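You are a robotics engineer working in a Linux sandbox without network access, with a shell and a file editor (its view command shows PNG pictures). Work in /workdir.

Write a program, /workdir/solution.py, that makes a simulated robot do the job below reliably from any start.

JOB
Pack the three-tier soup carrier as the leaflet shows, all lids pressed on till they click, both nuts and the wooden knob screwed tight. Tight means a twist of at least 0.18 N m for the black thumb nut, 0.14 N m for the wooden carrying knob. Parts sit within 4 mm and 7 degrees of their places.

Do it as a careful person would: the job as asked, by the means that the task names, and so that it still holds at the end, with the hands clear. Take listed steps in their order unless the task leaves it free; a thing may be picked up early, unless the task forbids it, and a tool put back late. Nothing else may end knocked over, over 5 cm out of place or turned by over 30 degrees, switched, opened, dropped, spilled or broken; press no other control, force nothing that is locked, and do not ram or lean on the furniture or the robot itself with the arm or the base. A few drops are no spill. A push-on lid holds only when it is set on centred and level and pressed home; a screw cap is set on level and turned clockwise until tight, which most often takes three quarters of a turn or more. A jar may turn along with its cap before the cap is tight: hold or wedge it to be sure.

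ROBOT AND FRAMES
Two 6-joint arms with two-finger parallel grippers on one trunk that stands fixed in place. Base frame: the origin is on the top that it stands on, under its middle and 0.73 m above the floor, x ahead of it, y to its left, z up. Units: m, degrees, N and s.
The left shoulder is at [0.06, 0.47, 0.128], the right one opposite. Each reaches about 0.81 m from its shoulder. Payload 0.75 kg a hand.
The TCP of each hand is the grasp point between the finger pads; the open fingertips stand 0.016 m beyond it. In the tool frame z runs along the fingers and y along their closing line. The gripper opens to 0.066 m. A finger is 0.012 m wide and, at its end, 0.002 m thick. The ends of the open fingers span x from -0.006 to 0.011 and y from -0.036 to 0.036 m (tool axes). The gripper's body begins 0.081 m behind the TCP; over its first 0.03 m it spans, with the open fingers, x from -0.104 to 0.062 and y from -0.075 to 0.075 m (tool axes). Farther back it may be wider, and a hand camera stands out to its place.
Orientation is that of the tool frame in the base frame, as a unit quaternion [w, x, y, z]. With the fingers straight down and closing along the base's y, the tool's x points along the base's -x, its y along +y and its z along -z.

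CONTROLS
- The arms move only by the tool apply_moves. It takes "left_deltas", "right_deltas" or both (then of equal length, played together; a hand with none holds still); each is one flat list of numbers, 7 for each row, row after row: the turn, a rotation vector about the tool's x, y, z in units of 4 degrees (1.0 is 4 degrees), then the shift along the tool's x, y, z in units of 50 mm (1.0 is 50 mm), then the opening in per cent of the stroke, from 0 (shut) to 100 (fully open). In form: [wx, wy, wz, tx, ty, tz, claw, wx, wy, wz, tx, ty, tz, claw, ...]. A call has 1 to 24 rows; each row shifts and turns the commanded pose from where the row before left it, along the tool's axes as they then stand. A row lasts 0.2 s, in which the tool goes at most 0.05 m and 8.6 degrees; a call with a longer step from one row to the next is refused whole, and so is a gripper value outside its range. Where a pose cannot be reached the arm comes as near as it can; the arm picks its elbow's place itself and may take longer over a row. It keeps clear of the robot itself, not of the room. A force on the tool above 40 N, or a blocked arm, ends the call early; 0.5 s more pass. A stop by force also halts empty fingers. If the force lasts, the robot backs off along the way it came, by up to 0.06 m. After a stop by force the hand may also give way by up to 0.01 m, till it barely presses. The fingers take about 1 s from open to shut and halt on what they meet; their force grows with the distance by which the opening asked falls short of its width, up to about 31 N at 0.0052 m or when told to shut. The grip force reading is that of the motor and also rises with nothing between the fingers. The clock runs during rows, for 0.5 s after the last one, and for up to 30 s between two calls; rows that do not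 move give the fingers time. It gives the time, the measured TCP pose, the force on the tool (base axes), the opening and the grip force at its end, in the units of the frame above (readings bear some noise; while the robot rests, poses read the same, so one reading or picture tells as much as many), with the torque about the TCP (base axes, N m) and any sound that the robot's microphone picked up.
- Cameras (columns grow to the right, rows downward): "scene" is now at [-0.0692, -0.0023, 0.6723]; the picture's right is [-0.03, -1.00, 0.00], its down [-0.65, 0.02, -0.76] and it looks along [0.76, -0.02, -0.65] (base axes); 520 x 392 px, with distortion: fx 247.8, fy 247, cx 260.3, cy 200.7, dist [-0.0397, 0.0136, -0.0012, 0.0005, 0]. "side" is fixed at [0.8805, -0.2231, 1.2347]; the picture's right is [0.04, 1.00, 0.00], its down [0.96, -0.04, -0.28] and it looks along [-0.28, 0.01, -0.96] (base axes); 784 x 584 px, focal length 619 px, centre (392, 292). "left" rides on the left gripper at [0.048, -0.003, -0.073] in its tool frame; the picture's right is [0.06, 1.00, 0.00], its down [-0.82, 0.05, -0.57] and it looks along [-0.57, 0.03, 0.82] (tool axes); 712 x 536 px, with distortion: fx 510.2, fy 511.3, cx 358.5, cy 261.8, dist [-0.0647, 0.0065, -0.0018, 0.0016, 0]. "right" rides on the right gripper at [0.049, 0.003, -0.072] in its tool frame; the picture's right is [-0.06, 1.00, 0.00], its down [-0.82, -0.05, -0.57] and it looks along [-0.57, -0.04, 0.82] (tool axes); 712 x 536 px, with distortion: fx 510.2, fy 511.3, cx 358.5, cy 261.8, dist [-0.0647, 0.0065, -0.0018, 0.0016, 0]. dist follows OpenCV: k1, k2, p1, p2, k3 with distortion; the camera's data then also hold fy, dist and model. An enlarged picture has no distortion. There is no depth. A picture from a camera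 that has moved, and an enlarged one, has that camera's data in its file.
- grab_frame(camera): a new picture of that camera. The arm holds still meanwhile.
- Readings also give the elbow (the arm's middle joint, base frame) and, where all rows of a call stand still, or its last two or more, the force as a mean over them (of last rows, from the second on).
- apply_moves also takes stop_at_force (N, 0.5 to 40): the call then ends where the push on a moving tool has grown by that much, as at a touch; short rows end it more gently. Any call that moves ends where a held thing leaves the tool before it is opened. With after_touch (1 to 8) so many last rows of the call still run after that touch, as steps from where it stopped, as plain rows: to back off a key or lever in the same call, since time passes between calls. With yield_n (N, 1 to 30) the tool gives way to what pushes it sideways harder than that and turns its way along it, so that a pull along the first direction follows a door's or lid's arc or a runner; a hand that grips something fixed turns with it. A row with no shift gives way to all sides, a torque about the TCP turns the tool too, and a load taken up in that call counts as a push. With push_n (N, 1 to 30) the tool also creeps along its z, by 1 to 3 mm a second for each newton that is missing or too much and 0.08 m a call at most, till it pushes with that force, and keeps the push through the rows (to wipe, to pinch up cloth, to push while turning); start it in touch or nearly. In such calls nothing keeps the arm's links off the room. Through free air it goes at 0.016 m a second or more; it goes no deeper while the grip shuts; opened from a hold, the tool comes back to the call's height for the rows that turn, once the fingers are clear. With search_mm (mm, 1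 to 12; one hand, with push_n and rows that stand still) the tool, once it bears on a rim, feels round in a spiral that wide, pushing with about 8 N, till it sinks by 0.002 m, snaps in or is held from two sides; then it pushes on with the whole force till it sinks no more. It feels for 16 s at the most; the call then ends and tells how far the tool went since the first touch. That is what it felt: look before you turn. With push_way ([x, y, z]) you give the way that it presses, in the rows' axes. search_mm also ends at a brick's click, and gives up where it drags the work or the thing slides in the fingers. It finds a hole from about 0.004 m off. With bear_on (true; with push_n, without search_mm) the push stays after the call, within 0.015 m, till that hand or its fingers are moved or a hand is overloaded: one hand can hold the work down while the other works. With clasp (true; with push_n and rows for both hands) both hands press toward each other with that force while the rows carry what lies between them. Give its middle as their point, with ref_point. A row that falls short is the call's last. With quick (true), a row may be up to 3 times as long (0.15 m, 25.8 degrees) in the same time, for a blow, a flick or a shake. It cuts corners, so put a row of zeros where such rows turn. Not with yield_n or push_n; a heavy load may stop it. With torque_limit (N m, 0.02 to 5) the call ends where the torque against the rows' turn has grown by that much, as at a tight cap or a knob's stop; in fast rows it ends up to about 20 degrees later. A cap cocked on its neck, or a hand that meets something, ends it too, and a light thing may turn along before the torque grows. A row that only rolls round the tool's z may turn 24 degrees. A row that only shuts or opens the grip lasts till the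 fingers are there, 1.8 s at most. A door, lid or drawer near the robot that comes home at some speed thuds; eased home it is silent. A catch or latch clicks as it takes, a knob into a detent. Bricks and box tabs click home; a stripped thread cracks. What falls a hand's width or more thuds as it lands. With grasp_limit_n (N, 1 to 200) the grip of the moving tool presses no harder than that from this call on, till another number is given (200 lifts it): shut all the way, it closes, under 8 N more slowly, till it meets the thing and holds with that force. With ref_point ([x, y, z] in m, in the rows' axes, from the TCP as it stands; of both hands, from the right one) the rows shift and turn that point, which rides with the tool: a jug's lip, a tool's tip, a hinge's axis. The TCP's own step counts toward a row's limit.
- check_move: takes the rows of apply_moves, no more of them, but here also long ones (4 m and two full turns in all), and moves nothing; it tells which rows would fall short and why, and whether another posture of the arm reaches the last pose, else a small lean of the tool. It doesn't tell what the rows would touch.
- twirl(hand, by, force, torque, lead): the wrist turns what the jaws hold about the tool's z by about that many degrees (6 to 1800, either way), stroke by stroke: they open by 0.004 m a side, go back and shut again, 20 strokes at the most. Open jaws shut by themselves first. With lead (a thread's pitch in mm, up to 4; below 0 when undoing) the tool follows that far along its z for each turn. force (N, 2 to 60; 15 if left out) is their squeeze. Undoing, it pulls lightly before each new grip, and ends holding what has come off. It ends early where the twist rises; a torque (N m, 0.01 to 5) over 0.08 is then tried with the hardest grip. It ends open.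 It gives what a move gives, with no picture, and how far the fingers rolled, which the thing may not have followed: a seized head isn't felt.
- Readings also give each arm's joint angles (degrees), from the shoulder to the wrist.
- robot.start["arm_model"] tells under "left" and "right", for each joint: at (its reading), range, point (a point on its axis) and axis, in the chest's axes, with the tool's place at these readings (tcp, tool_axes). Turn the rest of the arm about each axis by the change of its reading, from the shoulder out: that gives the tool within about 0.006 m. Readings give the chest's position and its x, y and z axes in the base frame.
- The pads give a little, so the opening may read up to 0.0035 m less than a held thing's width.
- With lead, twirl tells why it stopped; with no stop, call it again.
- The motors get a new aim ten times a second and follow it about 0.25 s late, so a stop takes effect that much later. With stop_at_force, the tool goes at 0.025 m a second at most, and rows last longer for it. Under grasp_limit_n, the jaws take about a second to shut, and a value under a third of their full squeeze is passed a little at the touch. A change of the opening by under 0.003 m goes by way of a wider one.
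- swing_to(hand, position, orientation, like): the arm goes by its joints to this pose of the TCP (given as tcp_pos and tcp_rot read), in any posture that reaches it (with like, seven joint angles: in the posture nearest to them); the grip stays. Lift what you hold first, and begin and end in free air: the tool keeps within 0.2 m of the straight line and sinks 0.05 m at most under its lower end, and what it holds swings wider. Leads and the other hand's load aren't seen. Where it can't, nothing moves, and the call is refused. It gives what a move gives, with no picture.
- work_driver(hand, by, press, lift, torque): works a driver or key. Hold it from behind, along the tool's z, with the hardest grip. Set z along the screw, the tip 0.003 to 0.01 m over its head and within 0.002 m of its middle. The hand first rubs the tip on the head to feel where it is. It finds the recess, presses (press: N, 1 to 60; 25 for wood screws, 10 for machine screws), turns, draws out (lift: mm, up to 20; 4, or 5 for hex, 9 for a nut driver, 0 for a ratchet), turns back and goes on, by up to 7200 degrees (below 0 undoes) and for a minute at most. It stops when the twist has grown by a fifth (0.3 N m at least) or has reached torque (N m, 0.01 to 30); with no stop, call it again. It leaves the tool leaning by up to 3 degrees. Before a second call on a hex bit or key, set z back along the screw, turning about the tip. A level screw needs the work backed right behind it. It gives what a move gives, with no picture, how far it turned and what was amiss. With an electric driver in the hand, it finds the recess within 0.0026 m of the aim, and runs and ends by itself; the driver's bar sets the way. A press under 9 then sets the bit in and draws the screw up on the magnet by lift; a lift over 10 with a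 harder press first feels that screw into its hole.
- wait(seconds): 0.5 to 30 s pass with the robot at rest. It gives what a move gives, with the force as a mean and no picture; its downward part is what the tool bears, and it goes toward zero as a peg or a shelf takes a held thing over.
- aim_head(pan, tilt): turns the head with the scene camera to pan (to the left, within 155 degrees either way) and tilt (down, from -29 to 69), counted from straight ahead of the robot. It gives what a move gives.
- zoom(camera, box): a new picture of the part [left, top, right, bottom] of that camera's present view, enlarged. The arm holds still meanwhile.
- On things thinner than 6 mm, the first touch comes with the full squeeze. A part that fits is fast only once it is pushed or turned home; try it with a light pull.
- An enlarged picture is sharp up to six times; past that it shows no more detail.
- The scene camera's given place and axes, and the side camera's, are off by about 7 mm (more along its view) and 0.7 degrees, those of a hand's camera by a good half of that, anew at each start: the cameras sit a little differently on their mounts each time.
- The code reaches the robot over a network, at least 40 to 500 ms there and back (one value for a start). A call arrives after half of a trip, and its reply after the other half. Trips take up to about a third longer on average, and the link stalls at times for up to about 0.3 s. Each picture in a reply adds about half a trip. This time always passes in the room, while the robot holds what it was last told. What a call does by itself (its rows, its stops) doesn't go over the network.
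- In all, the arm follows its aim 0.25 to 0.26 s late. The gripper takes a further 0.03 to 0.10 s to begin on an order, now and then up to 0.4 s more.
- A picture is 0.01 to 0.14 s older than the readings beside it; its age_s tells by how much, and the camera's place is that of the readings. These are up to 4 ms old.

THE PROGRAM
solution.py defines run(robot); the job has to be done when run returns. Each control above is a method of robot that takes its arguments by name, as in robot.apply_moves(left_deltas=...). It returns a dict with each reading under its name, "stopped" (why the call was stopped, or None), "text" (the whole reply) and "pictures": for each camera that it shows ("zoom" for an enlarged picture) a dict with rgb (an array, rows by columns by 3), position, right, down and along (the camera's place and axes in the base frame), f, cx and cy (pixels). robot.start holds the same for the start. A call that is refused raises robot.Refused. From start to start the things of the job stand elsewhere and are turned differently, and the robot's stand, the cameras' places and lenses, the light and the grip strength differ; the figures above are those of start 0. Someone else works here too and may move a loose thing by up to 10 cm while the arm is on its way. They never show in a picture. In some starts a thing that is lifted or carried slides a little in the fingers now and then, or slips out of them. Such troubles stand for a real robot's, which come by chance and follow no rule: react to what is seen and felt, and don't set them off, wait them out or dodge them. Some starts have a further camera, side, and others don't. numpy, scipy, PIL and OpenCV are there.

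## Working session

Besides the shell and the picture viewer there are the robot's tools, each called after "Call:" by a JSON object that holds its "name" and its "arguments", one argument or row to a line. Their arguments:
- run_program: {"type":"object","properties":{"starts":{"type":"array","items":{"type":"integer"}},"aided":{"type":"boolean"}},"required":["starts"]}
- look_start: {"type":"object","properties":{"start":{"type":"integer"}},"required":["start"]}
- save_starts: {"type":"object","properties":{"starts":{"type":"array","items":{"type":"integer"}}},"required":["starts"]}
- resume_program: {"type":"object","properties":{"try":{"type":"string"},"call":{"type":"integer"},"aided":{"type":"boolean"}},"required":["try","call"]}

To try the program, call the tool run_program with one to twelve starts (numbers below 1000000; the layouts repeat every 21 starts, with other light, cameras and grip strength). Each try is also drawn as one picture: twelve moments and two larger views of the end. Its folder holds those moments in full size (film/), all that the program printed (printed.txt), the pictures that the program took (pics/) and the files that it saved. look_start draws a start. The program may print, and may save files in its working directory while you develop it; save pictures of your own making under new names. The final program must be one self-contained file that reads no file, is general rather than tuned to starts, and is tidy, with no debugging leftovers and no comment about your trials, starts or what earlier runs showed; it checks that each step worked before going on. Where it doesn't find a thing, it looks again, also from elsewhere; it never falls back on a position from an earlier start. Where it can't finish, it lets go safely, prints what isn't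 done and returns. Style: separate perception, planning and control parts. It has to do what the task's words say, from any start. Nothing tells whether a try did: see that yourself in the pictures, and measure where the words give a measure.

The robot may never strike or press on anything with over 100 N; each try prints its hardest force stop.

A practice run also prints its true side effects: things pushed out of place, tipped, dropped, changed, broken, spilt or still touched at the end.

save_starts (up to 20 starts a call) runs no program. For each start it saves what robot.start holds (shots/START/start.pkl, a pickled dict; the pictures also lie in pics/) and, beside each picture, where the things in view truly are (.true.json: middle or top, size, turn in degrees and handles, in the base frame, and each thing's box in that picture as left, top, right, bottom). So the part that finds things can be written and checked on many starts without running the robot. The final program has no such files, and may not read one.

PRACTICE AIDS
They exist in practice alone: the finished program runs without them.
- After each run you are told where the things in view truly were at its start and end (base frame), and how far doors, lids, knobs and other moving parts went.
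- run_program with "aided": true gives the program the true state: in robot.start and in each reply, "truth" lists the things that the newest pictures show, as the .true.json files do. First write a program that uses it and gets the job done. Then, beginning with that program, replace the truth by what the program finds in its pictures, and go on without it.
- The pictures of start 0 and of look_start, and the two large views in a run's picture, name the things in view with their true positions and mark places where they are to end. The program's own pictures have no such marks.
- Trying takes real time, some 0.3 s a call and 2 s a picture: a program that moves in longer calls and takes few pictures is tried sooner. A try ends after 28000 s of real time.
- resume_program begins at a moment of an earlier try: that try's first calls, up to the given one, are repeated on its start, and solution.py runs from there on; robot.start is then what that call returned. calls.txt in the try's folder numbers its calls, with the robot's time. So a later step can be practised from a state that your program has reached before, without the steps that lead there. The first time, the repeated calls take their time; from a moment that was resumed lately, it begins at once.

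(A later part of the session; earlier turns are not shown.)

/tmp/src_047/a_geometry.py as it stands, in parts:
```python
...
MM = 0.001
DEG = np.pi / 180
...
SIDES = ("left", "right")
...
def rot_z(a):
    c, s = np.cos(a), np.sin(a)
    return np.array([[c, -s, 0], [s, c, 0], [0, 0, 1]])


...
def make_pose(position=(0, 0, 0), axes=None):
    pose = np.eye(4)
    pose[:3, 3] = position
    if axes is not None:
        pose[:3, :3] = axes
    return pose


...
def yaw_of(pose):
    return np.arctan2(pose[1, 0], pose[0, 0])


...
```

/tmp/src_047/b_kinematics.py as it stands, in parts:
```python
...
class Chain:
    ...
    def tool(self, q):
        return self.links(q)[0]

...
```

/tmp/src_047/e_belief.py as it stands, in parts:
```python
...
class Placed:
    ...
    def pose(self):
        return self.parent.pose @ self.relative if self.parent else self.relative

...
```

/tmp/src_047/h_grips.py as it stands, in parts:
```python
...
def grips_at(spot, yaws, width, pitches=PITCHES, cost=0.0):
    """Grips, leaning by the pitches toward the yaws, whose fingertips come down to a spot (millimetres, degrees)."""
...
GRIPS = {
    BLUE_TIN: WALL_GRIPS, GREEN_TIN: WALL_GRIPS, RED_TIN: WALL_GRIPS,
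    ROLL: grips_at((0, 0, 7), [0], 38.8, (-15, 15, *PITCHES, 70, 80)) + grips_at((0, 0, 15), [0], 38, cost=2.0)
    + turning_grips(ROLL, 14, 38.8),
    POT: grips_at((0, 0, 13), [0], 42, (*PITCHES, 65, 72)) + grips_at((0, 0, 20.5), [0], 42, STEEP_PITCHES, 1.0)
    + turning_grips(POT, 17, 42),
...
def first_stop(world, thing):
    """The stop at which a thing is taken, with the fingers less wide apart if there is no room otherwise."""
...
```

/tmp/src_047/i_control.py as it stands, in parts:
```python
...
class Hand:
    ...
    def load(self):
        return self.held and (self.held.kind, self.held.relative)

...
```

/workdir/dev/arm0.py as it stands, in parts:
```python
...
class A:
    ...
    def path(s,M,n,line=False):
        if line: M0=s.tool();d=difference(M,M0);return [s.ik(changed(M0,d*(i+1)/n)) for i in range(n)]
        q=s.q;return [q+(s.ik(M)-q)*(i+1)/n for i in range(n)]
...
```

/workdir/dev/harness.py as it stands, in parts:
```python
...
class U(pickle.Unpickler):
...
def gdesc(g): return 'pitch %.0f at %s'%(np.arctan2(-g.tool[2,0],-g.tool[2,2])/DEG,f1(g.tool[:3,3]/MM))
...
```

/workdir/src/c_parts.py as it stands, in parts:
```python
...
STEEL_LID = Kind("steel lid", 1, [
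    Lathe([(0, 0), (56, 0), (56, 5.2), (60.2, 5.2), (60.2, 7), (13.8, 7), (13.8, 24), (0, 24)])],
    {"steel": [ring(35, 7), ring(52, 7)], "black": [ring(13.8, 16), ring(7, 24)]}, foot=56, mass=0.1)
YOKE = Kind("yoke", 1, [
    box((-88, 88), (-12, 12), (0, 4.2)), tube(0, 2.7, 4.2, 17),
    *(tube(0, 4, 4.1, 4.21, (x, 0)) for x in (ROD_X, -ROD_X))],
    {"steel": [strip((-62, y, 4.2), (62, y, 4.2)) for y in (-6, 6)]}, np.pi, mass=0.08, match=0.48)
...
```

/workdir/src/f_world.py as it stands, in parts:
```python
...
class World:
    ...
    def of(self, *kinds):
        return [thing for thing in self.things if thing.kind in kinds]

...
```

```bash
cd /workdir; sed -n 274,346p src/h_grips.py; cat src/i_control.py
```

```text
def passing_trouble(world, thing, start, finish):
    """How hard it is to pass a thing to the other arm, where only that one can bring it to its last stop.

    The spoon can only be taken anew where it stands half turned: in its holder or in its socket.
    """
    if thing.kind is SPOON:
        rooms = rooms_without(world, thing)
        detours = [np.hypot(start.to(there), back.to(finish)) - MOVE_COST / 2
                   for there, back in ([Stop(rooms, SPOON, thing.pose @ HALF_TURN)] * 2, wrong_way_stops(world, rooms))]
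        return min(start.to(finish), *detours) - MOVE_COST
    if start.by_one_arm_to(finish) <= start.by_a_rest_to(finish):
        return 0.0
    try:
        return max(plan_move(world, thing, finish).cost - start.by_a_rest_to(finish) - MOVE_COST, 0)
    except Unable:
        return np.inf


def hindrance(world, thing):
    """The small thing nearby without which a thing that is hard to take would be much easier to take, or None."""
    cost = min(first_stop(world, thing).costs.min(), 50)
    for other in sorted(world.known(), key=lambda other: norm(other.middle - thing.middle))[1:] if cost > 7 else ():
        if other.kind in SMALL_KINDS and not other.parent and norm(other.middle - thing.middle) < 0.16:
            cleared = copy.deepcopy(world)
            cleared.things[world.things.index(other)].lose()
            eased = first_stop(cleared, cleared.things[world.things.index(thing)]).costs.min()
            if eased + first_stop(world, other).costs.min() + 3 < cost:
                return other
    return None


def plan_end(world, arm, thing, poses, grip, spread):
    """The best end at one of the poses, as things stand now."""
    room = Room(world, arm, thing)
    return best_end(room, poses, grip, spread, free_rise(room, thing.kind, poses[0]))


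def plan_leave(world, move):
    """The end at which the held thing comes to its move's goal, as it now lies in the hand."""
    thing, grip = move.thing, move.grip._replace(tool=inverse(move.thing.relative))
    poses = likenesses(thing.kind, move.goal, 0 if move.last else grip.slouch)
    end = plan_end(world, move.arm, thing, poses, grip, SPREAD_TO_LEAVE)
    if end is not NO_END:
        return end
    if np.any(np.abs(difference(grip.tool, move.grip.tool)) > sigmas(5, 5, 8, 8) * (2 if thing.kind is SPOON else 1)):
        raise Unable(f"the {thing.name} lies askew in the hand")
    return move.leave._replace(tool=move.leave.tool @ inverse(move.grip.tool) @ grip.tool)


def plan_rest(world, arm, thing, grip):
    """The best end at which a held thing can be put down."""
    grip = grip._replace(tool=inverse(thing.relative))
    return min([NO_END, *(plan_end(world, arm, thing, likenesses(thing.kind, pose, grip.slouch), grip, SPREAD_TO_LEAVE)
                          for pose in resting_places(world, thing, Room(world, arm, thing)))], key=rank)


def plan_regrip(world, arm, roll, urgent):
    """The tool pose nearby that has the open fingers lowest around a roll, or None. A high grip may squeeze it away."""
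    room, tips = Room(world, arm, roll), apply(arm.pose, FINGER_CORNERS)[:, 2].min()
    aside = (roll.middle - apply(arm.pose, PAD))[:2]
    tools = (shifted(arm.pose, [*(share * aside), roll.pose[2, 3] + height * MM - tips])
             for share in (1, 0.7)[:1 + urgent] for height in (14, 16, 18, 20, 22)[:3 + 2 * urgent])
    return next((tool for tool in tools if tightness(*room.around_hand(tool, arm.opening)) < 5), None)


def best_fastening(world, kind, pose):
    """The cost, arm, grip and end with which a part at a pose is best pressed or turned home."""
    best = (np.inf, None, None, NO_END)
    for grip, room in itertools.product(FASTENING_GRIPS[kind], rooms_without(world, None)):
        if grip.cost < best[0]:
            end = best_end(room, likenesses(kind, pose), grip, SPREAD_TO_TWIST * bool(grip.width), 0.012)
            best = min(best, (end.cost + grip.cost, room.arm, grip, end), key=rank)
from h_grips import *

# =============================================================================
# Control: the calls to the robot, and the soft joints
# =============================================================================

JOINT_SIGNS = {"left": np.array([-1, 1, 1, -1, 1, -1]), "right": np.ones(6)}
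GIVE = np.array([0.2, 0.134, 0.102, 0.7, 0.9, 1.5]) * DEG
FRICTION = np.array([0.13, 0.18, 0.1, 0.15, 0.17, 0.19]) * DEG
LOADED_FRICTION = np.array([0, 0.074, 0.066, 0, 0, 0]) * DEG
JOINT_LEVERS = np.array([0.55, 0.55, 0.35, 0.2, 0.2, 0.08])
ROW_SHIFT, ROW_TURN, MOST_ROWS = 0.033, 6 * DEG, 24


def read_joints(reading, side, chain):
    """The joint angles that best agree with the rounded readings of joints, tool and elbow."""
    q = np.delete(reading[f"{side}_joint angles"], 2) * DEG * JOINT_SIGNS[side]
    read = make_pose(reading[f"{side}_tcp_pos"], Rotation.from_quat(np.roll(reading[f"{side}_tcp_rot"], -1)).as_matrix())
    tool, points, axes = chain.links(q)
    elbow = np.c_[np.cross(axes[:2], points[2] - points[0]).T, np.zeros((3, 4))]
    weights = np.repeat([10, 0.7, 10], 3)
    slopes = np.vstack([chain.jacobian(q), elbow]) * weights[:, None]
    misses = np.r_[difference(read, tool), reading[f"{side}_elbow"] - points[2]] * weights
    return q + np.linalg.solve(slopes.T @ slopes + np.eye(6), slopes.T @ misses)


class Hand:
    """One arm with its gripper: what it was last told, what it holds, and the end at which it took that."""

    def __init__(self, side, arm):
        self.side, self.arm, self.held, self.grip, self.origin = side, arm, None, None, None
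        self.aim, self.aim_known, self.opening = arm.q, False, FULL_OPENING

    @property
    def load(self):
        return self.held and (self.held.kind, self.held.relative)

    def lead(self, q, ways=0, push=(0, 0, 0)):
        """The aim that brings the joints, moving these ways, to q, with the tool pushing with that force."""
        torques = self.arm.chain.weight_torques(q, self.arm.load) - push @ self.arm.chain.jacobian(q)[:3]
        return q + ways * (FRICTION + LOADED_FRICTION * np.abs(torques)) - GIVE * torques

    def leads(self, postures):
        """The aims that take the joints through the postures and leave them at ease in the last."""
        steps = np.diff([self.arm.q, *postures], axis=0)
        ways = np.sign(steps) * (np.abs(steps) * JOINT_LEVERS > 0.03 * np.max(np.abs(steps) * JOINT_LEVERS, 1)[:, None])
        aims = [self.lead(q, way) for q, way in zip(postures, ways)]
        return [*aims, aims[-1], self.lead(postures[-1])]

    def rows(self, aims):
        tools = [self.arm.chain.tool(aim) for aim in (self.aim, *aims)]
        steps = [inverse(before) @ after for before, after in zip(tools, tools[1:])]
        claw = min(100 * self.opening / FULL_OPENING, 100)
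        rows = [[*rotation_vector(step[:3, :3]) / (4 * DEG), *step[:3, 3] / 0.05, claw] for step in steps]
        return np.ravel(rows).round(7).tolist()

    def efforts(self, path):
        """How many rows each step of a joint path takes at full speed."""
        tools = [self.arm.chain.tool(q) for q in path]
        changes = np.array([difference(*pair) for pair in zip(tools[1:], tools)])
        turns = np.maximum(norm(changes[:, 3:]), np.abs(np.diff(path, axis=0)).max(1) / 1.5)
        return np.maximum(norm(changes[:, :3]) / ROW_SHIFT, turns / ROW_TURN) + 1e-6


def paced(paths, speed):
    """Yields pieces of the hands' joint paths, row by row, that each start and end gently and fit in one call."""
    marks = np.r_[0, np.cumsum(np.max([hand.efforts(path) for hand, path in paths.items()], 0))] / speed
    pieces = int(np.ceil(marks[-1] / 18))
    for count in itertools.count(2):
        steps = np.minimum(np.minimum(np.arange(count), np.arange(count)[::-1]) * 0.28 + 0.16, 1)
        if steps.sum() >= marks[-1] / pieces:
            break
    for piece in range(pieces):
        at = (piece + np.cumsum(steps) / steps.sum()) * marks[-1] / pieces
        yield {hand: list(np.transpose([np.interp(at, marks, joint) for joint in path.T])) for hand, path in paths.items()}


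class Driver:
    """Makes the calls to the robot, and keeps the world's arms up to date with its readings."""

    def __init__(self, robot):
        self.robot, self.reading, self.clicks = robot, robot.start, 0
        arms, cameras = {}, {"scene": Camera("scene", None)}
        for side in SIDES:
            chain = Chain(np.add(self.reading["chest position"], self.reading["arm_model"][side]["point"][1]))
            arms[side] = ArmModel(chain, read_joints(self.reading, side, chain))
            mount = inverse(arms[side].pose) @ read_camera_pose(robot.grab_frame(camera=side)["pictures"][side])
            cameras[side] = Camera(side, mount, arms[side])
        self.world = World(arms, cameras)
        self.hands = {arm: Hand(side, arm) for side, arm in arms.items()}

    def call(self, name, **arguments):
        try:
            reply = getattr(self.robot, name)(**arguments)
        except self.robot.Refused as refusal:
            for hand in self.hands.values():
                hand.aim_known = False
            raise Unable(f"the robot refused: {refusal}") from None
        self.clicks += any("heard" in line and ("snap" in line or "click" in line) for line in reply["text"].splitlines())
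        if "clock" in reply:
            self.reading = reply
            for side, arm in self.world.arms.items():
                self.world.filter.move(arm, read_joints(reply, side, arm.chain), reply[f"{side}_opening"])
        return reply

    def play(self, aims, **options):
        """Sends each hand's aims as rows; returns why the call was stopped, or None."""
        deltas = {f"{hand.side}_deltas": hand.rows(aims[hand]) for hand in aims}
        stopped = self.call("apply_moves", **deltas, **options)["stopped"]
        for hand in aims:
            hand.aim, hand.aim_known = (hand.arm.q, False) if stopped else (aims[hand][-1], hand.aim_known)
        return stopped

    def play_through(self, aims, **options):
        if stopped := self.play(aims, **options):
            raise Unable(stopped)

    def swing(self, hand, aim):
        """Gives the joints a new aim nearby. They keep to it more closely than to that of rows."""
        tool = hand.arm.chain.tool(aim)
        reply = self.call("swing_to", hand=hand.side, position=tool[:3, 3].tolist(),
                          orientation=np.roll(Rotation.from_matrix(tool[:3, :3]).as_quat(), 1).tolist(),
                          like=list(self.reading[f"{hand.side}_joint angles"]))
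        hand.aim, hand.aim_known = (hand.arm.q, False) if reply["stopped"] else (aim, True)

    def fix_aim(self, hand):
        """Tells the arm to stay where it is, which makes its commanded pose known."""
        self.swing(hand, hand.lead(hand.arm.q))

    def follow(self, legs, speed=1.0):
        """Moves through legs, each of which holds a joint path for the same hands."""
        batches = []
        for piece in (piece for paths in legs for piece in paced(paths, speed)):
            if batches and all(len(batches[-1][hand]) + len(piece[hand]) + 2 <= MOST_ROWS for hand in piece):
                batches[-1] = {hand: batches[-1][hand] + piece[hand] for hand in piece}
            else:
                batches.append(piece)
        for batch in batches:
            self.play_through({hand: hand.leads(postures) for hand, postures in batch.items()})
            for hand, postures in batch.items():
                self.expect(hand, postures[-1], 0.012)

    def expect(self, hand, q, leeway):
        """Stops pressing on, and raises Unable, if the tool is not within leeway of where a posture has it."""
        if norm((hand.arm.tool(q) - hand.arm.pose)[:3, 3]) > leeway:
            self.fix_aim(hand)
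            raise Unable(f"the {hand.side} hand is held up")

    def slide(self, hand, tool, speed=0.5):
        """Takes the tool straight to a pose."""
        path = line(hand.arm, tool)
        if path is None:
            raise Unable("the way is out of reach")
        self.follow([{hand: path}], speed)

    def lift(self, hand, height):
        """Takes the tool straight up to a height, or as near to it as the arm reaches."""
        if not hand.aim_known:
            self.fix_aim(hand)
        for rise in np.arange(height - hand.arm.pose[2, 3], 2 * MM, -4 * MM):
            if (path := line(hand.arm, shifted(hand.arm.pose, rise * UP))) is not None:
                return self.follow([{hand: path}], 0.4)

    def travel(self, hand, tool):
        """Takes the tool to a pose, clear of everything."""
        if not hand.aim_known:
            self.fix_aim(hand)
        q = posture_for(hand.arm, tool)
        if np.abs(q - hand.arm.q).max() < DEG:
            return
        changing = not hand.held and abs(hand.opening - hand.arm.opening) > 2 * MM
        paths = route(Room(self.world, hand.arm), hand.arm.q, q, [hand.arm.opening, hand.opening][:1 + changing], hand.load)
        self.follow([{hand: path} for path in paths], 0.6 if hand.held and hand.held.kind.mass > 0.1 else 1.0)

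    def settle(self, hand, tool, points, across, upward=1.4 * MM, attempts=14):
        """Nudges the joints until some points, given in the tool frame, are about where that pose has them."""
        arm, goal = hand.arm, posture_for(hand.arm, tool)
        extra = np.zeros((3, 6))
        for attempt in range(attempts):
            misses = (apply(arm.pose, points) - apply(tool, points)) / [across, across, upward]
            if max(norm(misses[:, :2]).max(), np.abs(misses[:, 2]).max()) < 1 + 0.06 * attempt:
                break
            ways = (np.sign(goal - arm.q) * (np.abs(goal - arm.q) * JOINT_LEVERS > 0.3 * MM)).astype(int)
            self.swing(hand, hand.lead(goal, 0.95 * ways) + extra[ways, range(6)])
            extra[ways, range(6)] += np.clip(0.25 * (goal - arm.q), -0.1 * DEG, 0.1 * DEG) * np.abs(ways)
            if attempt:
                self.expect(hand, goal, 0.007)

    def sink(self, hand, depth):
        """Lowers or raises the tool by the shoulder alone, which leaves the other joints stuck where they are."""
        self.swing(hand, hand.lead(hand.arm.lowered(hand.arm.q, depth), np.sign(depth) * SHOULDER))

    def rise(self, hand, height):
        """Takes the tool a little way straight up, keeping closely to its line."""
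        if (q := hand.arm.nearest_joints(shifted(hand.arm.pose, height * UP))) is not None:
            self.swing(hand, hand.leads([q])[0])

    def relax(self, hands):
        self.play_through({hand: [hand.lead(hand.arm.q)] * 2 for hand in hands})

    def push(self, hand, force):
        """Presses straight down with that force."""
        self.swing(hand, hand.lead(hand.arm.q, SHOULDER, -UP * force))

    def roll(self, hand, angle, pace, **options):
        """Turns the wrist about the tool's z, by pace a row at the most; returns why it was stopped, or None."""
        count = int(abs(angle) / pace) + 1
        return self.play({hand: [hand.aim + WRIST_ROLL * angle * (row + 1) / count for row in range(count)]}, **options)

    def set_fingers(self, hands, opening, squeeze=200):
        for hand in hands:
            hand.opening = opening
        self.play_through({hand: [hand.aim] * 2 for hand in hands}, grasp_limit_n=squeeze)
```

```bash
cd /workdir; cat dev/stn4.py | head -20; cat dev/spoonexp.py; sed -n 1,110p src/g_paths.py; sed -n 15,60p src/b_kinematics.py | grep -n -i -A8 "finger\|palm" | head -40; grep -n -A12 "^FINGERS\|^PALM" src/*.py | cut -c1-190 | head -40
```

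```text
from rv import *
def world(s):
    f=max((f for f in glob.glob('/workdir/runs/*/world.pkl') if int(f.split('/')[-2].split('start')[1])%21==s and '043' not in f))
    W=U(open(f,'rb')).load();sp=W.of(SPOON)[0]
    if yaw_of(sp.pose)<0: sp.relative=sp.relative@HALF_TURN
    return W
if __name__=='__main__':
  for s in map(int,sys.argv[1:]):
    W=world(s);t0=time.time();info={}
    pt=h_grips.passing_trouble
    def p2(w,t,a,b):
        if t.kind is SPOON:
            i=np.argmin(a.costs+b.costs);n=len(GRIPS[SPOON]);g=GRIPS[SPOON][i%n]
            info['s']='%s %s w%.0f take %.1f leave %.1f drop %.0f'%(SIDES[i//n],gdesc(g),g.width/MM,a.costs[i],b.costs[i],list(b.poses.values())[i//n][2,3]/MM-8)
        r=pt(w,t,a,b)
        if t.kind is SPOON: info['s']+=' trouble %.1f'%r
        return r
    h_grips.passing_trouble=p2
    R=h_grips.Rehearsal
    def R2(w,st):
"""short try: frame, tins, yoke, then the spoon"""
from harness import *
def run_(job):
    W=job.world;w=job.worker
    mo=Looker.make_out_facings
    def wrong(s,views=()):
        if views:
            for t in W.of(FRAME,SPOON): t.relative=t.relative@HALF_TURN
        mo(s,views)
    Looker.make_out_facings=wrong
    job.persist(job.find_things);job.set_up()
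    for seat in leaflet_seats(job.frame):
        if seat.kind in (BLUE_TIN,GREEN_TIN,RED_TIN,YOKE,SPOON): job.complete(seat)
Job.run=run_
from f_world import *

# =============================================================================
# Planning: clearance and paths
# =============================================================================

FAR = 0.02
TRAVEL_MARGIN = 0.018
WALL_BEYOND_BOARDS, NEAREST_WALL = 0.66, 0.62
CHANCE = np.random.default_rng(0)
FINGER_CORNERS = np.vstack([solid.corners for solid in FINGERS[1].solids])
PALM_CORNERS = np.vstack([solid.corners for solid in PALM.solids])
HAND_SKINS = {shape: shape.surface(8 * MM, 15 * MM) for shape in (*FINGERS.values(), PALM)}
LINK_SKIN = unit(grid([-1] * 3, [1] * 3, 0.5)) * LINK_RADIUS
ARM_BASE_SKIN = Lathe([(0, -128), (105, -128), (105, -108), (70, -108), (70, -40), (50, 25), (0, 25)]).surface(0.015, 0.015)


class Unable(Exception):
    """A step cannot be done as it was meant to be."""


class Room:
    """What one arm has to keep clear of: the things as they stand now, and any further points."""

    def __init__(self, world, arm, but=None, with_other_arm=True, further=()):
        self.arm = arm
        points = [apply(thing.pose, thing.kind.skin) for thing in world.known()
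                  if thing is not but and thing.kind is not BOARD and not thing.rides_on(arm)]
        points += [*further, *(other.chain.shoulder + ARM_BASE_SKIN for other in world.arms.values())]
        for other in (other for other in world.arms.values() if with_other_arm and other is not arm):
            points += [apply(pose, HAND_SKINS[shape]) for shape, pose in hand_solids(other.pose, other.opening)]
            points += [bone + LINK_SKIN for bone in other.bones(other.q)]
        self.points = np.vstack(points)
        self.columns = np.array(self.points.T, np.float32, order="C")
        self.tree = cKDTree(self.points, balanced_tree=False)
        self.boards = [inverse(board.pose) for board in world.of(BOARD) if board.found]
        self.wall = NEAREST_WALL
        if len(self.boards) == BOARD.count:
            self.wall = max(self.wall, np.mean([board.pose[1, 3] for board in world.of(BOARD)]) + WALL_BEYOND_BOARDS)

    def above_ground(self, points):
        """The distance of each point from the table, the boards and the wall on the left."""
        gaps = np.minimum(points[:, 2], self.wall - points[:, 1])
        for board in self.boards if gaps.min() < FAR + BOARD_TOP else ():
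            gaps = np.minimum(gaps, BOARD.shape.solids[0].distance(apply(board, points)))
        return gaps

    def around_hand(self, tool, opening):
        """The clearances of the fingers from things, of the fingers from the ground, and of the palm."""
        back = inverse(tool).astype(np.float32)
        x, y, z = back[:3, :3] @ self.columns + back[:3, 3:]
        near = np.flatnonzero((np.abs(x + 0.025) < 0.107) & (np.abs(y) < 0.095) & (np.abs(z + 0.08) < 0.116))
        x, y, z = x[near], np.abs(y[near]), z[near]
        corners = FINGER_CORNERS + [0, opening / 2, 0]
        ground = self.above_ground(apply(tool, np.vstack([corners, corners * [1, -1, 1], PALM_CORNERS])))
        return (FINGERS[1].distance(np.array([x, y - opening / 2, z]).T, FAR), ground[:2 * len(corners)].min(),
                min(PALM.distance(np.array([x, y, z]).T, FAR), ground[2 * len(corners):].min()))

    def around_links(self, q):
        bones = (self.arm.bones(q) - np.outer(BONE_SAGS, UP) * 2 / 3)[16:]
        gaps = self.tree.query(bones, distance_upper_bound=1.5 * FAR + LINK_RADIUS)[0] - BONE_SAGS[16:] / 3
        return min(gaps.min(), self.wall - bones[:, 1].max() - 0.02) - LINK_RADIUS

    def around_work(self, tool, opening, load):
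        """The clearance of the hand and its load: None, or the kind of a held thing with its pose in the tool frame."""
        least = min(self.around_hand(tool, opening))
        if load:
            points = apply(tool @ load[1], load[0].surface[::2])
            least = min(least, self.tree.query(points, distance_upper_bound=FAR)[0].min(), self.above_ground(points).min())
        return least

    def clearance(self, q, opening, load):
        return min(self.around_work(self.arm.tool(q), opening, load), self.around_links(q))


def wrist_of(tool):
    return tool[:3, 3] - WRIST_TO_TCP * tool[:3, 2]


def posture_for(arm, tool):
    if (q := arm.nearest_joints(tool)) is None:
        raise Unable("the place is out of reach")
    return q


def follow(arm, tools):
    """The joint path through a row of tool poses, or None if the arm cannot follow them."""
    path = []
    for tool in tools:
        q = arm.nearest_joints(tool)
        if q is None or path and np.abs(q - path[-1]).max() > 30 * DEG:
            return None
        path.append(q)


def line(arm, end):
    """The joint path that takes the tool straight to a pose, or None."""
    change = difference(end, arm.pose)
    count = int(norm(change[:3]) / 0.01 + norm(change[3:]) / (5 * DEG)) + 2
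    path = follow(arm, (changed(arm.pose, change * share) for share in np.linspace(0, 1, count)[1:]))
    return None if path is None else np.vstack([arm.q, path])


def clearing_rise(room, load):
    """How far the hand has to go straight up to be clear of everything, as far as there is room for the arm."""
    arm, least = room.arm, min(room.around_links(room.arm.q), 0) - 2 * MM
    for rise in np.arange(0, 0.2, 0.01):
        if (q := arm.nearest_joints(shifted(arm.pose, rise * UP))) is not None:
            if room.around_links(q) < least:
11:# Sections through a finger: its z, its span in x, and its span in y from the tip's inner face.
12:FINGER_SECTIONS = ((15.5, (-1.2, 9.2), (0, 1.8)), (-33, (-19, 18.5), (4.5, 23.5)),
13-                   (-42, (-24, 28), (5.5, 26)), (-55, (-29, 29), (7, 27)), (-81, (-22, 22), (7, 27)))
14-
15-
16:def finger_shape(sign):
17:    corners = [[(x, sign * y, z) for x in xs for y in ys] for z, xs, ys in FINGER_SECTIONS]
18-    return Shape(Hull(np.vstack(corners[:2])), Hull(np.vstack(corners[1:])))
19-
20-
21-def slab(outline, half_width):
22-    return Hull([(x, y, z) for x, z in outline for y in (-half_width, half_width)])
23-
24-
25:FINGERS = {sign: finger_shape(sign) for sign in (1, -1)}
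26:PALM = Shape(
27-    Hull([(x * sx, y * sy, z) for x, y, z in ((22, 75, -81), (22, 75, -112), (24, 25, -81), (33, 25, -122))
28-          for sx in (1, -1) for sy in (1, -1)]),
29-    slab([(40, -79), (53, -70), (62, -83), (49, -92)], 12),
30-    box((20, 50), (-14, 14), (-112, -81)),
31-    slab([(-101.5, -95.7), (-63.5, -113.5), (-73, -134), (-111, -116.5)], 22),
32-    slab([(-25, -112), (-66, -120), (-73, -140), (-25, -150)], 16),
33-    box((-32, 32), (-30, 30), (-175, -120)))
34-
--
38:    return [(shape, tool @ make_pose([0, sign * opening / 2, 0])) for sign, shape in FINGERS.items()] + [(PALM, tool)]
39-
40-
41-class Chain:
42-    """The nominal kinematics of one arm, with the same joint signs on both sides."""
43-
44-    def __init__(self, shoulder):
45-        self.shoulder = np.array(shoulder, float)
46-
src/b_kinematics.py:39:FINGERS = {sign: finger_shape(sign) for sign in (1, -1)}
src/b_kinematics.py:40:PALM = Shape(
src/b_kinematics.py-41-    Hull([(x * sx, y * sy, z) for x, y, z in ((22, 75, -81), (22, 75, -112), (24, 25, -81), (33, 25, -122))
src/b_kinematics.py-42-          for sx in (1, -1) for sy in (1, -1)]),
src/b_kinematics.py-43-    slab([(40, -79), (53, -70), (62, -83), (49, -92)], 12),
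src/b_kinematics.py-44-    box((20, 50), (-14, 14), (-112, -81)),
src/b_kinematics.py-45-    slab([(-101.5, -95.7), (-63.5, -113.5), (-73, -134), (-111, -116.5)], 22),
src/b_kinematics.py-46-    slab([(-25, -112), (-66, -120), (-73, -140), (-25, -150)], 16),
src/b_kinematics.py-47-    box((-32, 32), (-30, 30), (-175, -120)))
src/b_kinematics.py-48-
src/b_kinematics.py-49-
src/b_kinematics.py-50-def hand_solids(tool, opening):
src/b_kinematics.py-51-    """The shapes of a hand, each with its pose."""
src/b_kinematics.py-52-    return [(shape, tool @ make_pose([0, sign * opening / 2, 0])) for sign, shape in FINGERS.items()] + [(PALM, tool)]
--
src/g_paths.py:12:PALM_CORNERS = np.vstack([solid.corners for solid in PALM.solids])
src/g_paths.py-13-HAND_SKINS = {shape: shape.surface(8 * MM, 15 * MM) for shape in (*FINGERS.values(), PALM)}
src/g_paths.py-14-LINK_SKIN = unit(grid([-1] * 3, [1] * 3, 0.5)) * LINK_RADIUS
src/g_paths.py-15-ARM_BASE_SKIN = Lathe([(0, -128), (105, -128), (105, -108), (70, -108), (70, -40), (50, 25), (0, 25)]).surface(0.015, 0.015)
src/g_paths.py-16-
src/g_paths.py-17-
src/g_paths.py-18-class Unable(Exception):
src/g_paths.py-19-    """A step cannot be done as it was meant to be."""
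src/g_paths.py-20-
src/g_paths.py-21-
src/g_paths.py-22-class Room:
src/g_paths.py-23-    """What one arm has to keep clear of: the things as they stand now, and any further points."""
src/g_paths.py-24-
```

```bash
cd /workdir; cat > dev/yk.py <<'E'
from rv import *
def world(run,nseats=16):
    for f in sorted(glob.glob(f'/workdir/runs/{run}/ck/*done*'),key=lambda f:int(os.path.basename(f).split('_')[0]))[-7:]:
        job=U(open(f,'rb')).load()
        if job.seats[-1].kind is STEEL_LID: return job
if __name__=='__main__':
    job=world('037_start47');W=job.world;y=W.of(YOKE)[0]
    print(job.frame.pose[:3,3]/MM,yaw_of(job.frame.pose)/DEG,y.pose[:3,3]/MM,yaw_of(y.pose)/DEG,YOKE.foot,YOKE.radius)
    y.parent=None;y.relative=make_pose(job.frame.pose[:3,3]*[1,1,0]+[.004,.114,0],rot_z(166*DEG))
    for x in (12,22,30,38,45,55,62,80):
        GRIPS[YOKE]=[g for s in (1,-1) for g in grips_at((s*x,0,1.2),(0,180),24,(-20,-10,0,10,20,30,38,50,57),1.2)]
        st=first_stop(W,y);n=len(GRIPS[YOKE])
        print(x,[(SIDES[i//n][0],gdesc(GRIPS[YOKE][i%n])[:9],round(st.costs[i],1),round(st.ends[i].tool[0,3]/MM)) for i in np.argsort(st.costs)[:12:2] if st.costs[i]<99])
E
./py dev/yk.py; grep -h "MOVE yoke" runs/03[5-9]*/log.txt runs/04*/log.txt | cut -d' ' -f5-20 | sort | awk '{print}' | cut -c1-110 | grep -v " 2[0-9]\.[0-9]\] tilt"; grep -h "left the tool" -B12 runs/0*/log.txt | grep "MOVE" | awk '{print $4}' | sort | uniq -c
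```

```text
[383.0 -35.2   0.0] 142.9043331403627 [416.5 154.3  18.3] 179.76897941545266 0.0 0.088
12 []
22 [('l', 'pitch 38 ', np.float64(4.0), 362)]
30 [('l', 'pitch 38 ', np.float64(3.3), 355), ('l', 'pitch 30 ', np.float64(3.8), 356)]
38 [('l', 'pitch 30 ', np.float64(2.7), 348), ('l', 'pitch 38 ', np.float64(4.1), 347)]
45 [('l', 'pitch 30 ', np.float64(3.3), 341), ('l', 'pitch 20 ', np.float64(3.8), 342), ('l', 'pitch 38 ', np.float64(9.7), 340)]
55 [('l', 'pitch 20 ', np.float64(2.3), 333), ('l', 'pitch 30 ', np.float64(4.8), 331)]
62 [('l', 'pitch 20 ', np.float64(2.5), 326), ('l', 'pitch 10 ', np.float64(3.4), 327)]
80 [('l', 'pitch 10 ', np.float64(2.3), 310), ('l', 'pitch 0 a', np.float64(3.5), 311)]
left pitch 0 at [-20.0 0.0 13.5] cost 0.4/2.7 [358.0 97.7 174.6] tilt 2 -> [357.5
left pitch 0 at [-24.0 0.0 13.5] cost 0.4/2.9 [357.6 94.2 173.9] tilt 3 -> [357.4
left pitch 0 at [14.0 0.0 16.7] cost 0.9/9.6 [465.7 104.1 18.1] tilt 1 -> [412.7
left pitch 0 at [14.0 0.0 16.7] cost 1.3/10.4 [462.1 105.7 18.3] tilt 1 -> [412.7
left pitch 0 at [14.0 0.0 16.7] cost 1.4/9.7 [463.2 105.6 18.3] tilt 1 -> [412.7
left pitch 0 at [14.0 0.0 16.7] cost 1.5/10.4 [463.1 107.7 18.2] tilt 1 -> [412.7
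left pitch 0 at [14.0 0.0 16.7] cost 2.0/10.4 [464.7 105.4 18.0] tilt 1 -> [412.7
left pitch 0 at [14.0 0.0 16.7] cost 2.2/11.0 [466.6 105.0 17.8] tilt 2 -> [412.7
left pitch 0 at [20.0 0.0 13.5] cost 0.4/2.8 [358.0 95.5 174.0] tilt 3 -> [357.6
left pitch 0 at [24.0 0.0 13.5] cost 0.4/2.9 [357.8 94.6 173.8] tilt 3 -> [357.4
left pitch 10 at [-21.4 0.0 14.9] cost 0.4/2.8 [357.1 94.6 173.8] tilt 3 -> [357.5
left pitch 10 at [-22.6 0.0 14.9] cost 0.4/2.9 [357.9 94.2 174.0] tilt 3 -> [357.4
left pitch 10 at [21.4 0.0 14.9] cost 0.4/2.8 [357.1 97.5 174.8] tilt 2 -> [357.5
left pitch 10 at [21.4 0.0 14.9] cost 1.2/3.7 [409.1 220.6 18.2] tilt 2 -> [356.7
left pitch 10 at [21.4 0.0 14.9] cost 1.4/3.6 [419.2 201.2 18.2] tilt 1 -> [369.0
left pitch 10 at [21.4 0.0 14.9] cost 1.4/3.8 [418.5 198.4 18.3] tilt 1 -> [371.3
left pitch 10 at [21.4 0.0 14.9] cost 1.4/3.9 [411.0 214.0 18.3] tilt 1 -> [360.5
left pitch 10 at [21.4 0.0 14.9] cost 1.4/3.9 [419.1 201.5 18.3] tilt 1 -> [369.3
left pitch 10 at [21.4 0.0 14.9] cost 3.3/5.9 [406.0 178.0 18.4] tilt 1 -> [366.6
left pitch 10 at [22.6 0.0 14.9] cost 0.4/2.9 [356.7 94.9 174.0] tilt 3 -> [357.4
left pitch 20 at [-22.9 0.0 15.7] cost 0.2/2.7 [415.4 158.7 16.5] tilt 3 -> [387.2
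left pitch 20 at [-22.9 0.0 15.7] cost 0.3/2.7 [405.3 174.4 18.2] tilt 1 -> [372.1
left pitch 20 at [-22.9 0.0 15.7] cost 0.5/3.2 [404.0 -21.8 172.7] tilt 1 -> [404.7
left pitch 20 at [-22.9 0.0 15.7] cost 0.6/3.1 [350.5 -34.6 172.8] tilt 0 -> [350.7
left pitch 20 at [12.9 -0.0 18.9] cost 0.4/4.3 [412.2 238.6 10.2] tilt 0 -> [406.2
left pitch 20 at [12.9 -0.0 18.9] cost 0.5/4.3 [412.3 238.2 9.9] tilt 0 -> [407.6
left pitch 20 at [12.9 -0.0 18.9] cost 0.5/4.4 [413.3 238.4 10.3] tilt 0 -> [407.3
left pitch 20 at [12.9 -0.0 18.9] cost 0.6/4.5 [413.1 239.0 10.0] tilt 0 -> [404.4
left pitch 20 at [22.9 -0.0 15.7] cost 0.2/2.6 [410.8 156.6 18.3] tilt 2 -> [377.1
left pitch 20 at [22.9 -0.0 15.7] cost 0.2/2.7 [409.6 170.2 18.1] tilt 1 -> [374.6
left pitch 20 at [22.9 -0.0 15.7] cost 0.2/2.8 [385.9 157.6 17.4] tilt 5 -> [350.7
left pitch 20 at [22.9 -0.0 15.7] cost 0.2/2.8 [387.2 158.1 17.3] tilt 5 -> [354.1
left pitch 20 at [22.9 -0.0 15.7] cost 0.3/2.7 [416.5 157.4 18.2] tilt 1 -> [384.4
left pitch 20 at [22.9 -0.0 15.7] cost 0.3/2.7 [419.4 148.4 18.5] tilt 2 -> [376.9
left pitch 20 at [22.9 -0.0 15.7] cost 0.3/2.8 [409.5 170.5 18.3] tilt 1 -> [375.4
left pitch 20 at [22.9 -0.0 15.7] cost 0.3/2.8 [412.9 161.7 18.3] tilt 1 -> [384.3
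left pitch 20 at [22.9 -0.0 15.7] cost 0.3/2.8 [413.9 158.8 18.3] tilt 2 -> [383.2
left pitch 20 at [22.9 -0.0 15.7] cost 0.3/2.8 [414.0 153.3 18.2] tilt 2 -> [373.9
left pitch 20 at [22.9 -0.0 15.7] cost 0.3/2.8 [416.5 154.3 18.3] tilt 1 -> [383.3
left pitch 20 at [22.9 -0.0 15.7] cost 0.3/2.9 [405.1 174.2 18.2] tilt 1 -> [373.5
left pitch 20 at [22.9 -0.0 15.7] cost 0.3/2.9 [417.4 154.3 18.3] tilt 2 -> [377.9
left pitch 20 at [22.9 -0.0 15.7] cost 0.3/3.0 [414.8 158.4 18.2] tilt 1 -> [373.6
left pitch 20 at [22.9 -0.0 15.7] cost 0.3/3.0 [416.6 152.4 18.2] tilt 1 -> [377.2
left pitch 20 at [22.9 -0.0 15.7] cost 0.5/3.1 [403.6 -22.6 172.8] tilt 1 -> [404.7
left pitch 30 at [-19.7 -0.0 16.0] cost 0.4/2.9 [404.0 -22.4 172.6] tilt 1 -> [404.6
left pitch 30 at [-2.3 0.0 18.0] cost 0.4/2.7 [387.1 158.0 17.3] tilt 4 -> [353.0
left pitch 30 at [-24.3 0.0 16.0] cost 0.4/2.7 [466.0 154.8 18.0] tilt 1 -> [412.8
left pitch 30 at [-24.3 0.0 16.0] cost 0.4/2.9 [403.6 -22.6 172.8] tilt 1 -> [404.7
left pitch 30 at [-24.3 0.0 16.0] cost 0.4/3.0 [408.0 105.4 18.5] tilt 1 -> [372.5
left pitch 30 at [-24.3 0.0 16.0] cost 0.4/3.0 [417.3 102.3 18.1] tilt 2 -> [394.0
left pitch 30 at [-24.3 0.0 16.0] cost 0.4/3.0 [463.1 200.3 17.9] tilt 0 -> [423.1
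left pitch 30 at [19.7 0.0 16.0] cost 0.4/2.9 [403.0 -23.4 173.1] tilt 1 -> [404.6
left pitch 30 at [2.3 -0.0 18.0] cost 1.1/3.5 [413.0 329.2 10.0] tilt 0 -> [403.6
left pitch 30 at [2.3 -0.0 18.0] cost 1.5/3.8 [413.8 357.8 9.9] tilt 1 -> [408.0
left pitch 30 at [24.3 -0.0 16.0] cost 0.3/2.7 [467.8 154.2 18.3] tilt 2 -> [420.9
left pitch 30 at [24.3 -0.0 16.0] cost 0.3/2.8 [461.3 154.5 18.4] tilt 1 -> [406.8
left pitch 30 at [24.3 -0.0 16.0] cost 0.3/2.8 [463.2 196.9 18.3] tilt 1 -> [415.6
left pitch 30 at [24.3 -0.0 16.0] cost 0.3/2.8 [465.8 152.3 18.2] tilt 2 -> [421.2
left pitch 30 at [24.3 -0.0 16.0] cost 0.3/2.8 [472.6 133.4 18.3] tilt 1 -> [391.3
left pitch 30 at [24.3 -0.0 16.0] cost 0.3/2.9 [465.9 154.3 18.2] tilt 2 -> [420.0
left pitch 30 at [24.3 -0.0 16.0] cost 0.3/3.0 [467.2 107.4 17.9] tilt 1 -> [404.5
left pitch 30 at [24.3 -0.0 16.0] cost 0.4/2.7 [461.3 154.1 18.2] tilt 2 -> [407.8
left pitch 30 at [24.3 -0.0 16.0] cost 0.4/2.8 [461.4 201.4 18.2] tilt 1 -> [420.9
left pitch 30 at [24.3 -0.0 16.0] cost 0.4/2.9 [403.1 -22.4 172.9] tilt 1 -> [404.6
left pitch 30 at [24.3 -0.0 16.0] cost 0.4/2.9 [408.2 105.5 18.4] tilt 1 -> [373.0
left pitch 30 at [24.3 -0.0 16.0] cost 0.4/3.0 [413.0 103.3 18.3] tilt 1 -> [377.4
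left pitch 30 at [24.3 -0.0 16.0] cost 0.4/3.0 [416.8 105.9 18.2] tilt 1 -> [394.0
left pitch 30 at [24.3 -0.0 16.0] cost 0.4/3.0 [462.2 204.2 18.6] tilt 1 -> [420.3
left pitch 30 at [24.3 -0.0 16.0] cost 0.4/3.1 [419.1 102.4 18.3] tilt 1 -> [395.5
left pitch 30 at [24.3 -0.0 16.0] cost 0.8/3.2 [477.2 100.2 18.5] tilt 0 -> [404.2
left pitch 38 at [-18.7 -0.0 15.9] cost 0.3/2.9 [402.9 -23.3 173.1] tilt 1 -> [404.5
left pitch 38 at [-25.3 0.0 15.9] cost 0.4/3.1 [404.2 -22.5 172.9] tilt 1 -> [404.7
left pitch 38 at [-25.3 0.0 15.9] cost 0.4/3.1 [468.3 104.4 18.0] tilt 1 -> [410.6
left pitch 38 at [-3.3 0.0 17.9] cost 0.4/3.2 [410.3 105.5 18.5] tilt 1 -> [379.5
left pitch 38 at [-3.3 0.0 17.9] cost 0.5/3.0 [457.1 199.0 17.2] tilt 2 -> [420.9
left pitch 38 at [18.7 0.0 15.9] cost 0.2/2.8 [405.3 -54.5 174.0] tilt 1 -> [406.8
left pitch 38 at [18.7 0.0 15.9] cost 0.3/2.9 [404.2 -21.5 172.7] tilt 1 -> [404.4
left pitch 38 at [18.7 0.0 15.9] cost 0.4/3.2 [350.6 -35.0 172.8] tilt 0 -> [350.7
left pitch 38 at [18.7 0.0 15.9] cost 8.0/10.9 [408.6 218.6 18.1] tilt 2 -> [357.6
left pitch 38 at [25.3 -0.0 15.9] cost 0.4/2.9 [466.1 102.2 18.2] tilt 5 -> [395.5
left pitch 38 at [25.3 -0.0 15.9] cost 0.4/3.0 [466.4 102.6 18.4] tilt 6 -> [394.9
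left pitch 38 at [25.3 -0.0 15.9] cost 0.4/3.0 [468.2 111.3 18.4] tilt 2 -> [423.5
left pitch 38 at [25.3 -0.0 15.9] cost 0.4/3.1 [403.5 -22.5 172.8] tilt 1 -> [404.7
left pitch 38 at [25.3 -0.0 15.9] cost 0.5/2.9 [418.7 102.7 18.0] tilt 1 -> [394.1
left pitch 38 at [25.3 -0.0 15.9] cost 0.6/3.4 [476.3 99.8 18.5] tilt 0 -> [395.7
left pitch 38 at [25.3 -0.0 15.9] cost 0.7/3.4 [478.3 102.3 18.5] tilt 0 -> [398.0
left pitch 45 at [26.2 -0.0 15.5] cost 0.5/3.2 [468.3 104.9 18.2] tilt 5 -> [395.7
left pitch 45 at [26.2 -0.0 15.5] cost 0.6/3.5 [467.2 117.0 18.2] tilt 1 -> [426.2
left pitch 45 at [26.2 -0.0 15.5] cost 1.0/3.9 [465.4 105.1 18.2] tilt 2 -> [404.6
right pitch 10 at [21.4 0.0 14.9] cost 0.3/2.6 [372.7 -102.4 174.6] tilt 1 -> [373.0
right pitch 38 at [-25.3 0.0 15.9] cost 0.2/2.8 [357.8 94.3 174.0] tilt 3 -> [357.5
right pitch 38 at [25.3 -0.0 15.9] cost 0.2/2.8 [358.1 94.5 174.0] tilt 3 -> [357.5
right pitch 45 at [-26.2 0.0 15.5] cost 0.2/2.9 [357.4 94.4 173.9] tilt 3 -> [357.4
      5 pot
      1 red
      4 roll
      4 spoon
      1 steel
      2 yoke
```

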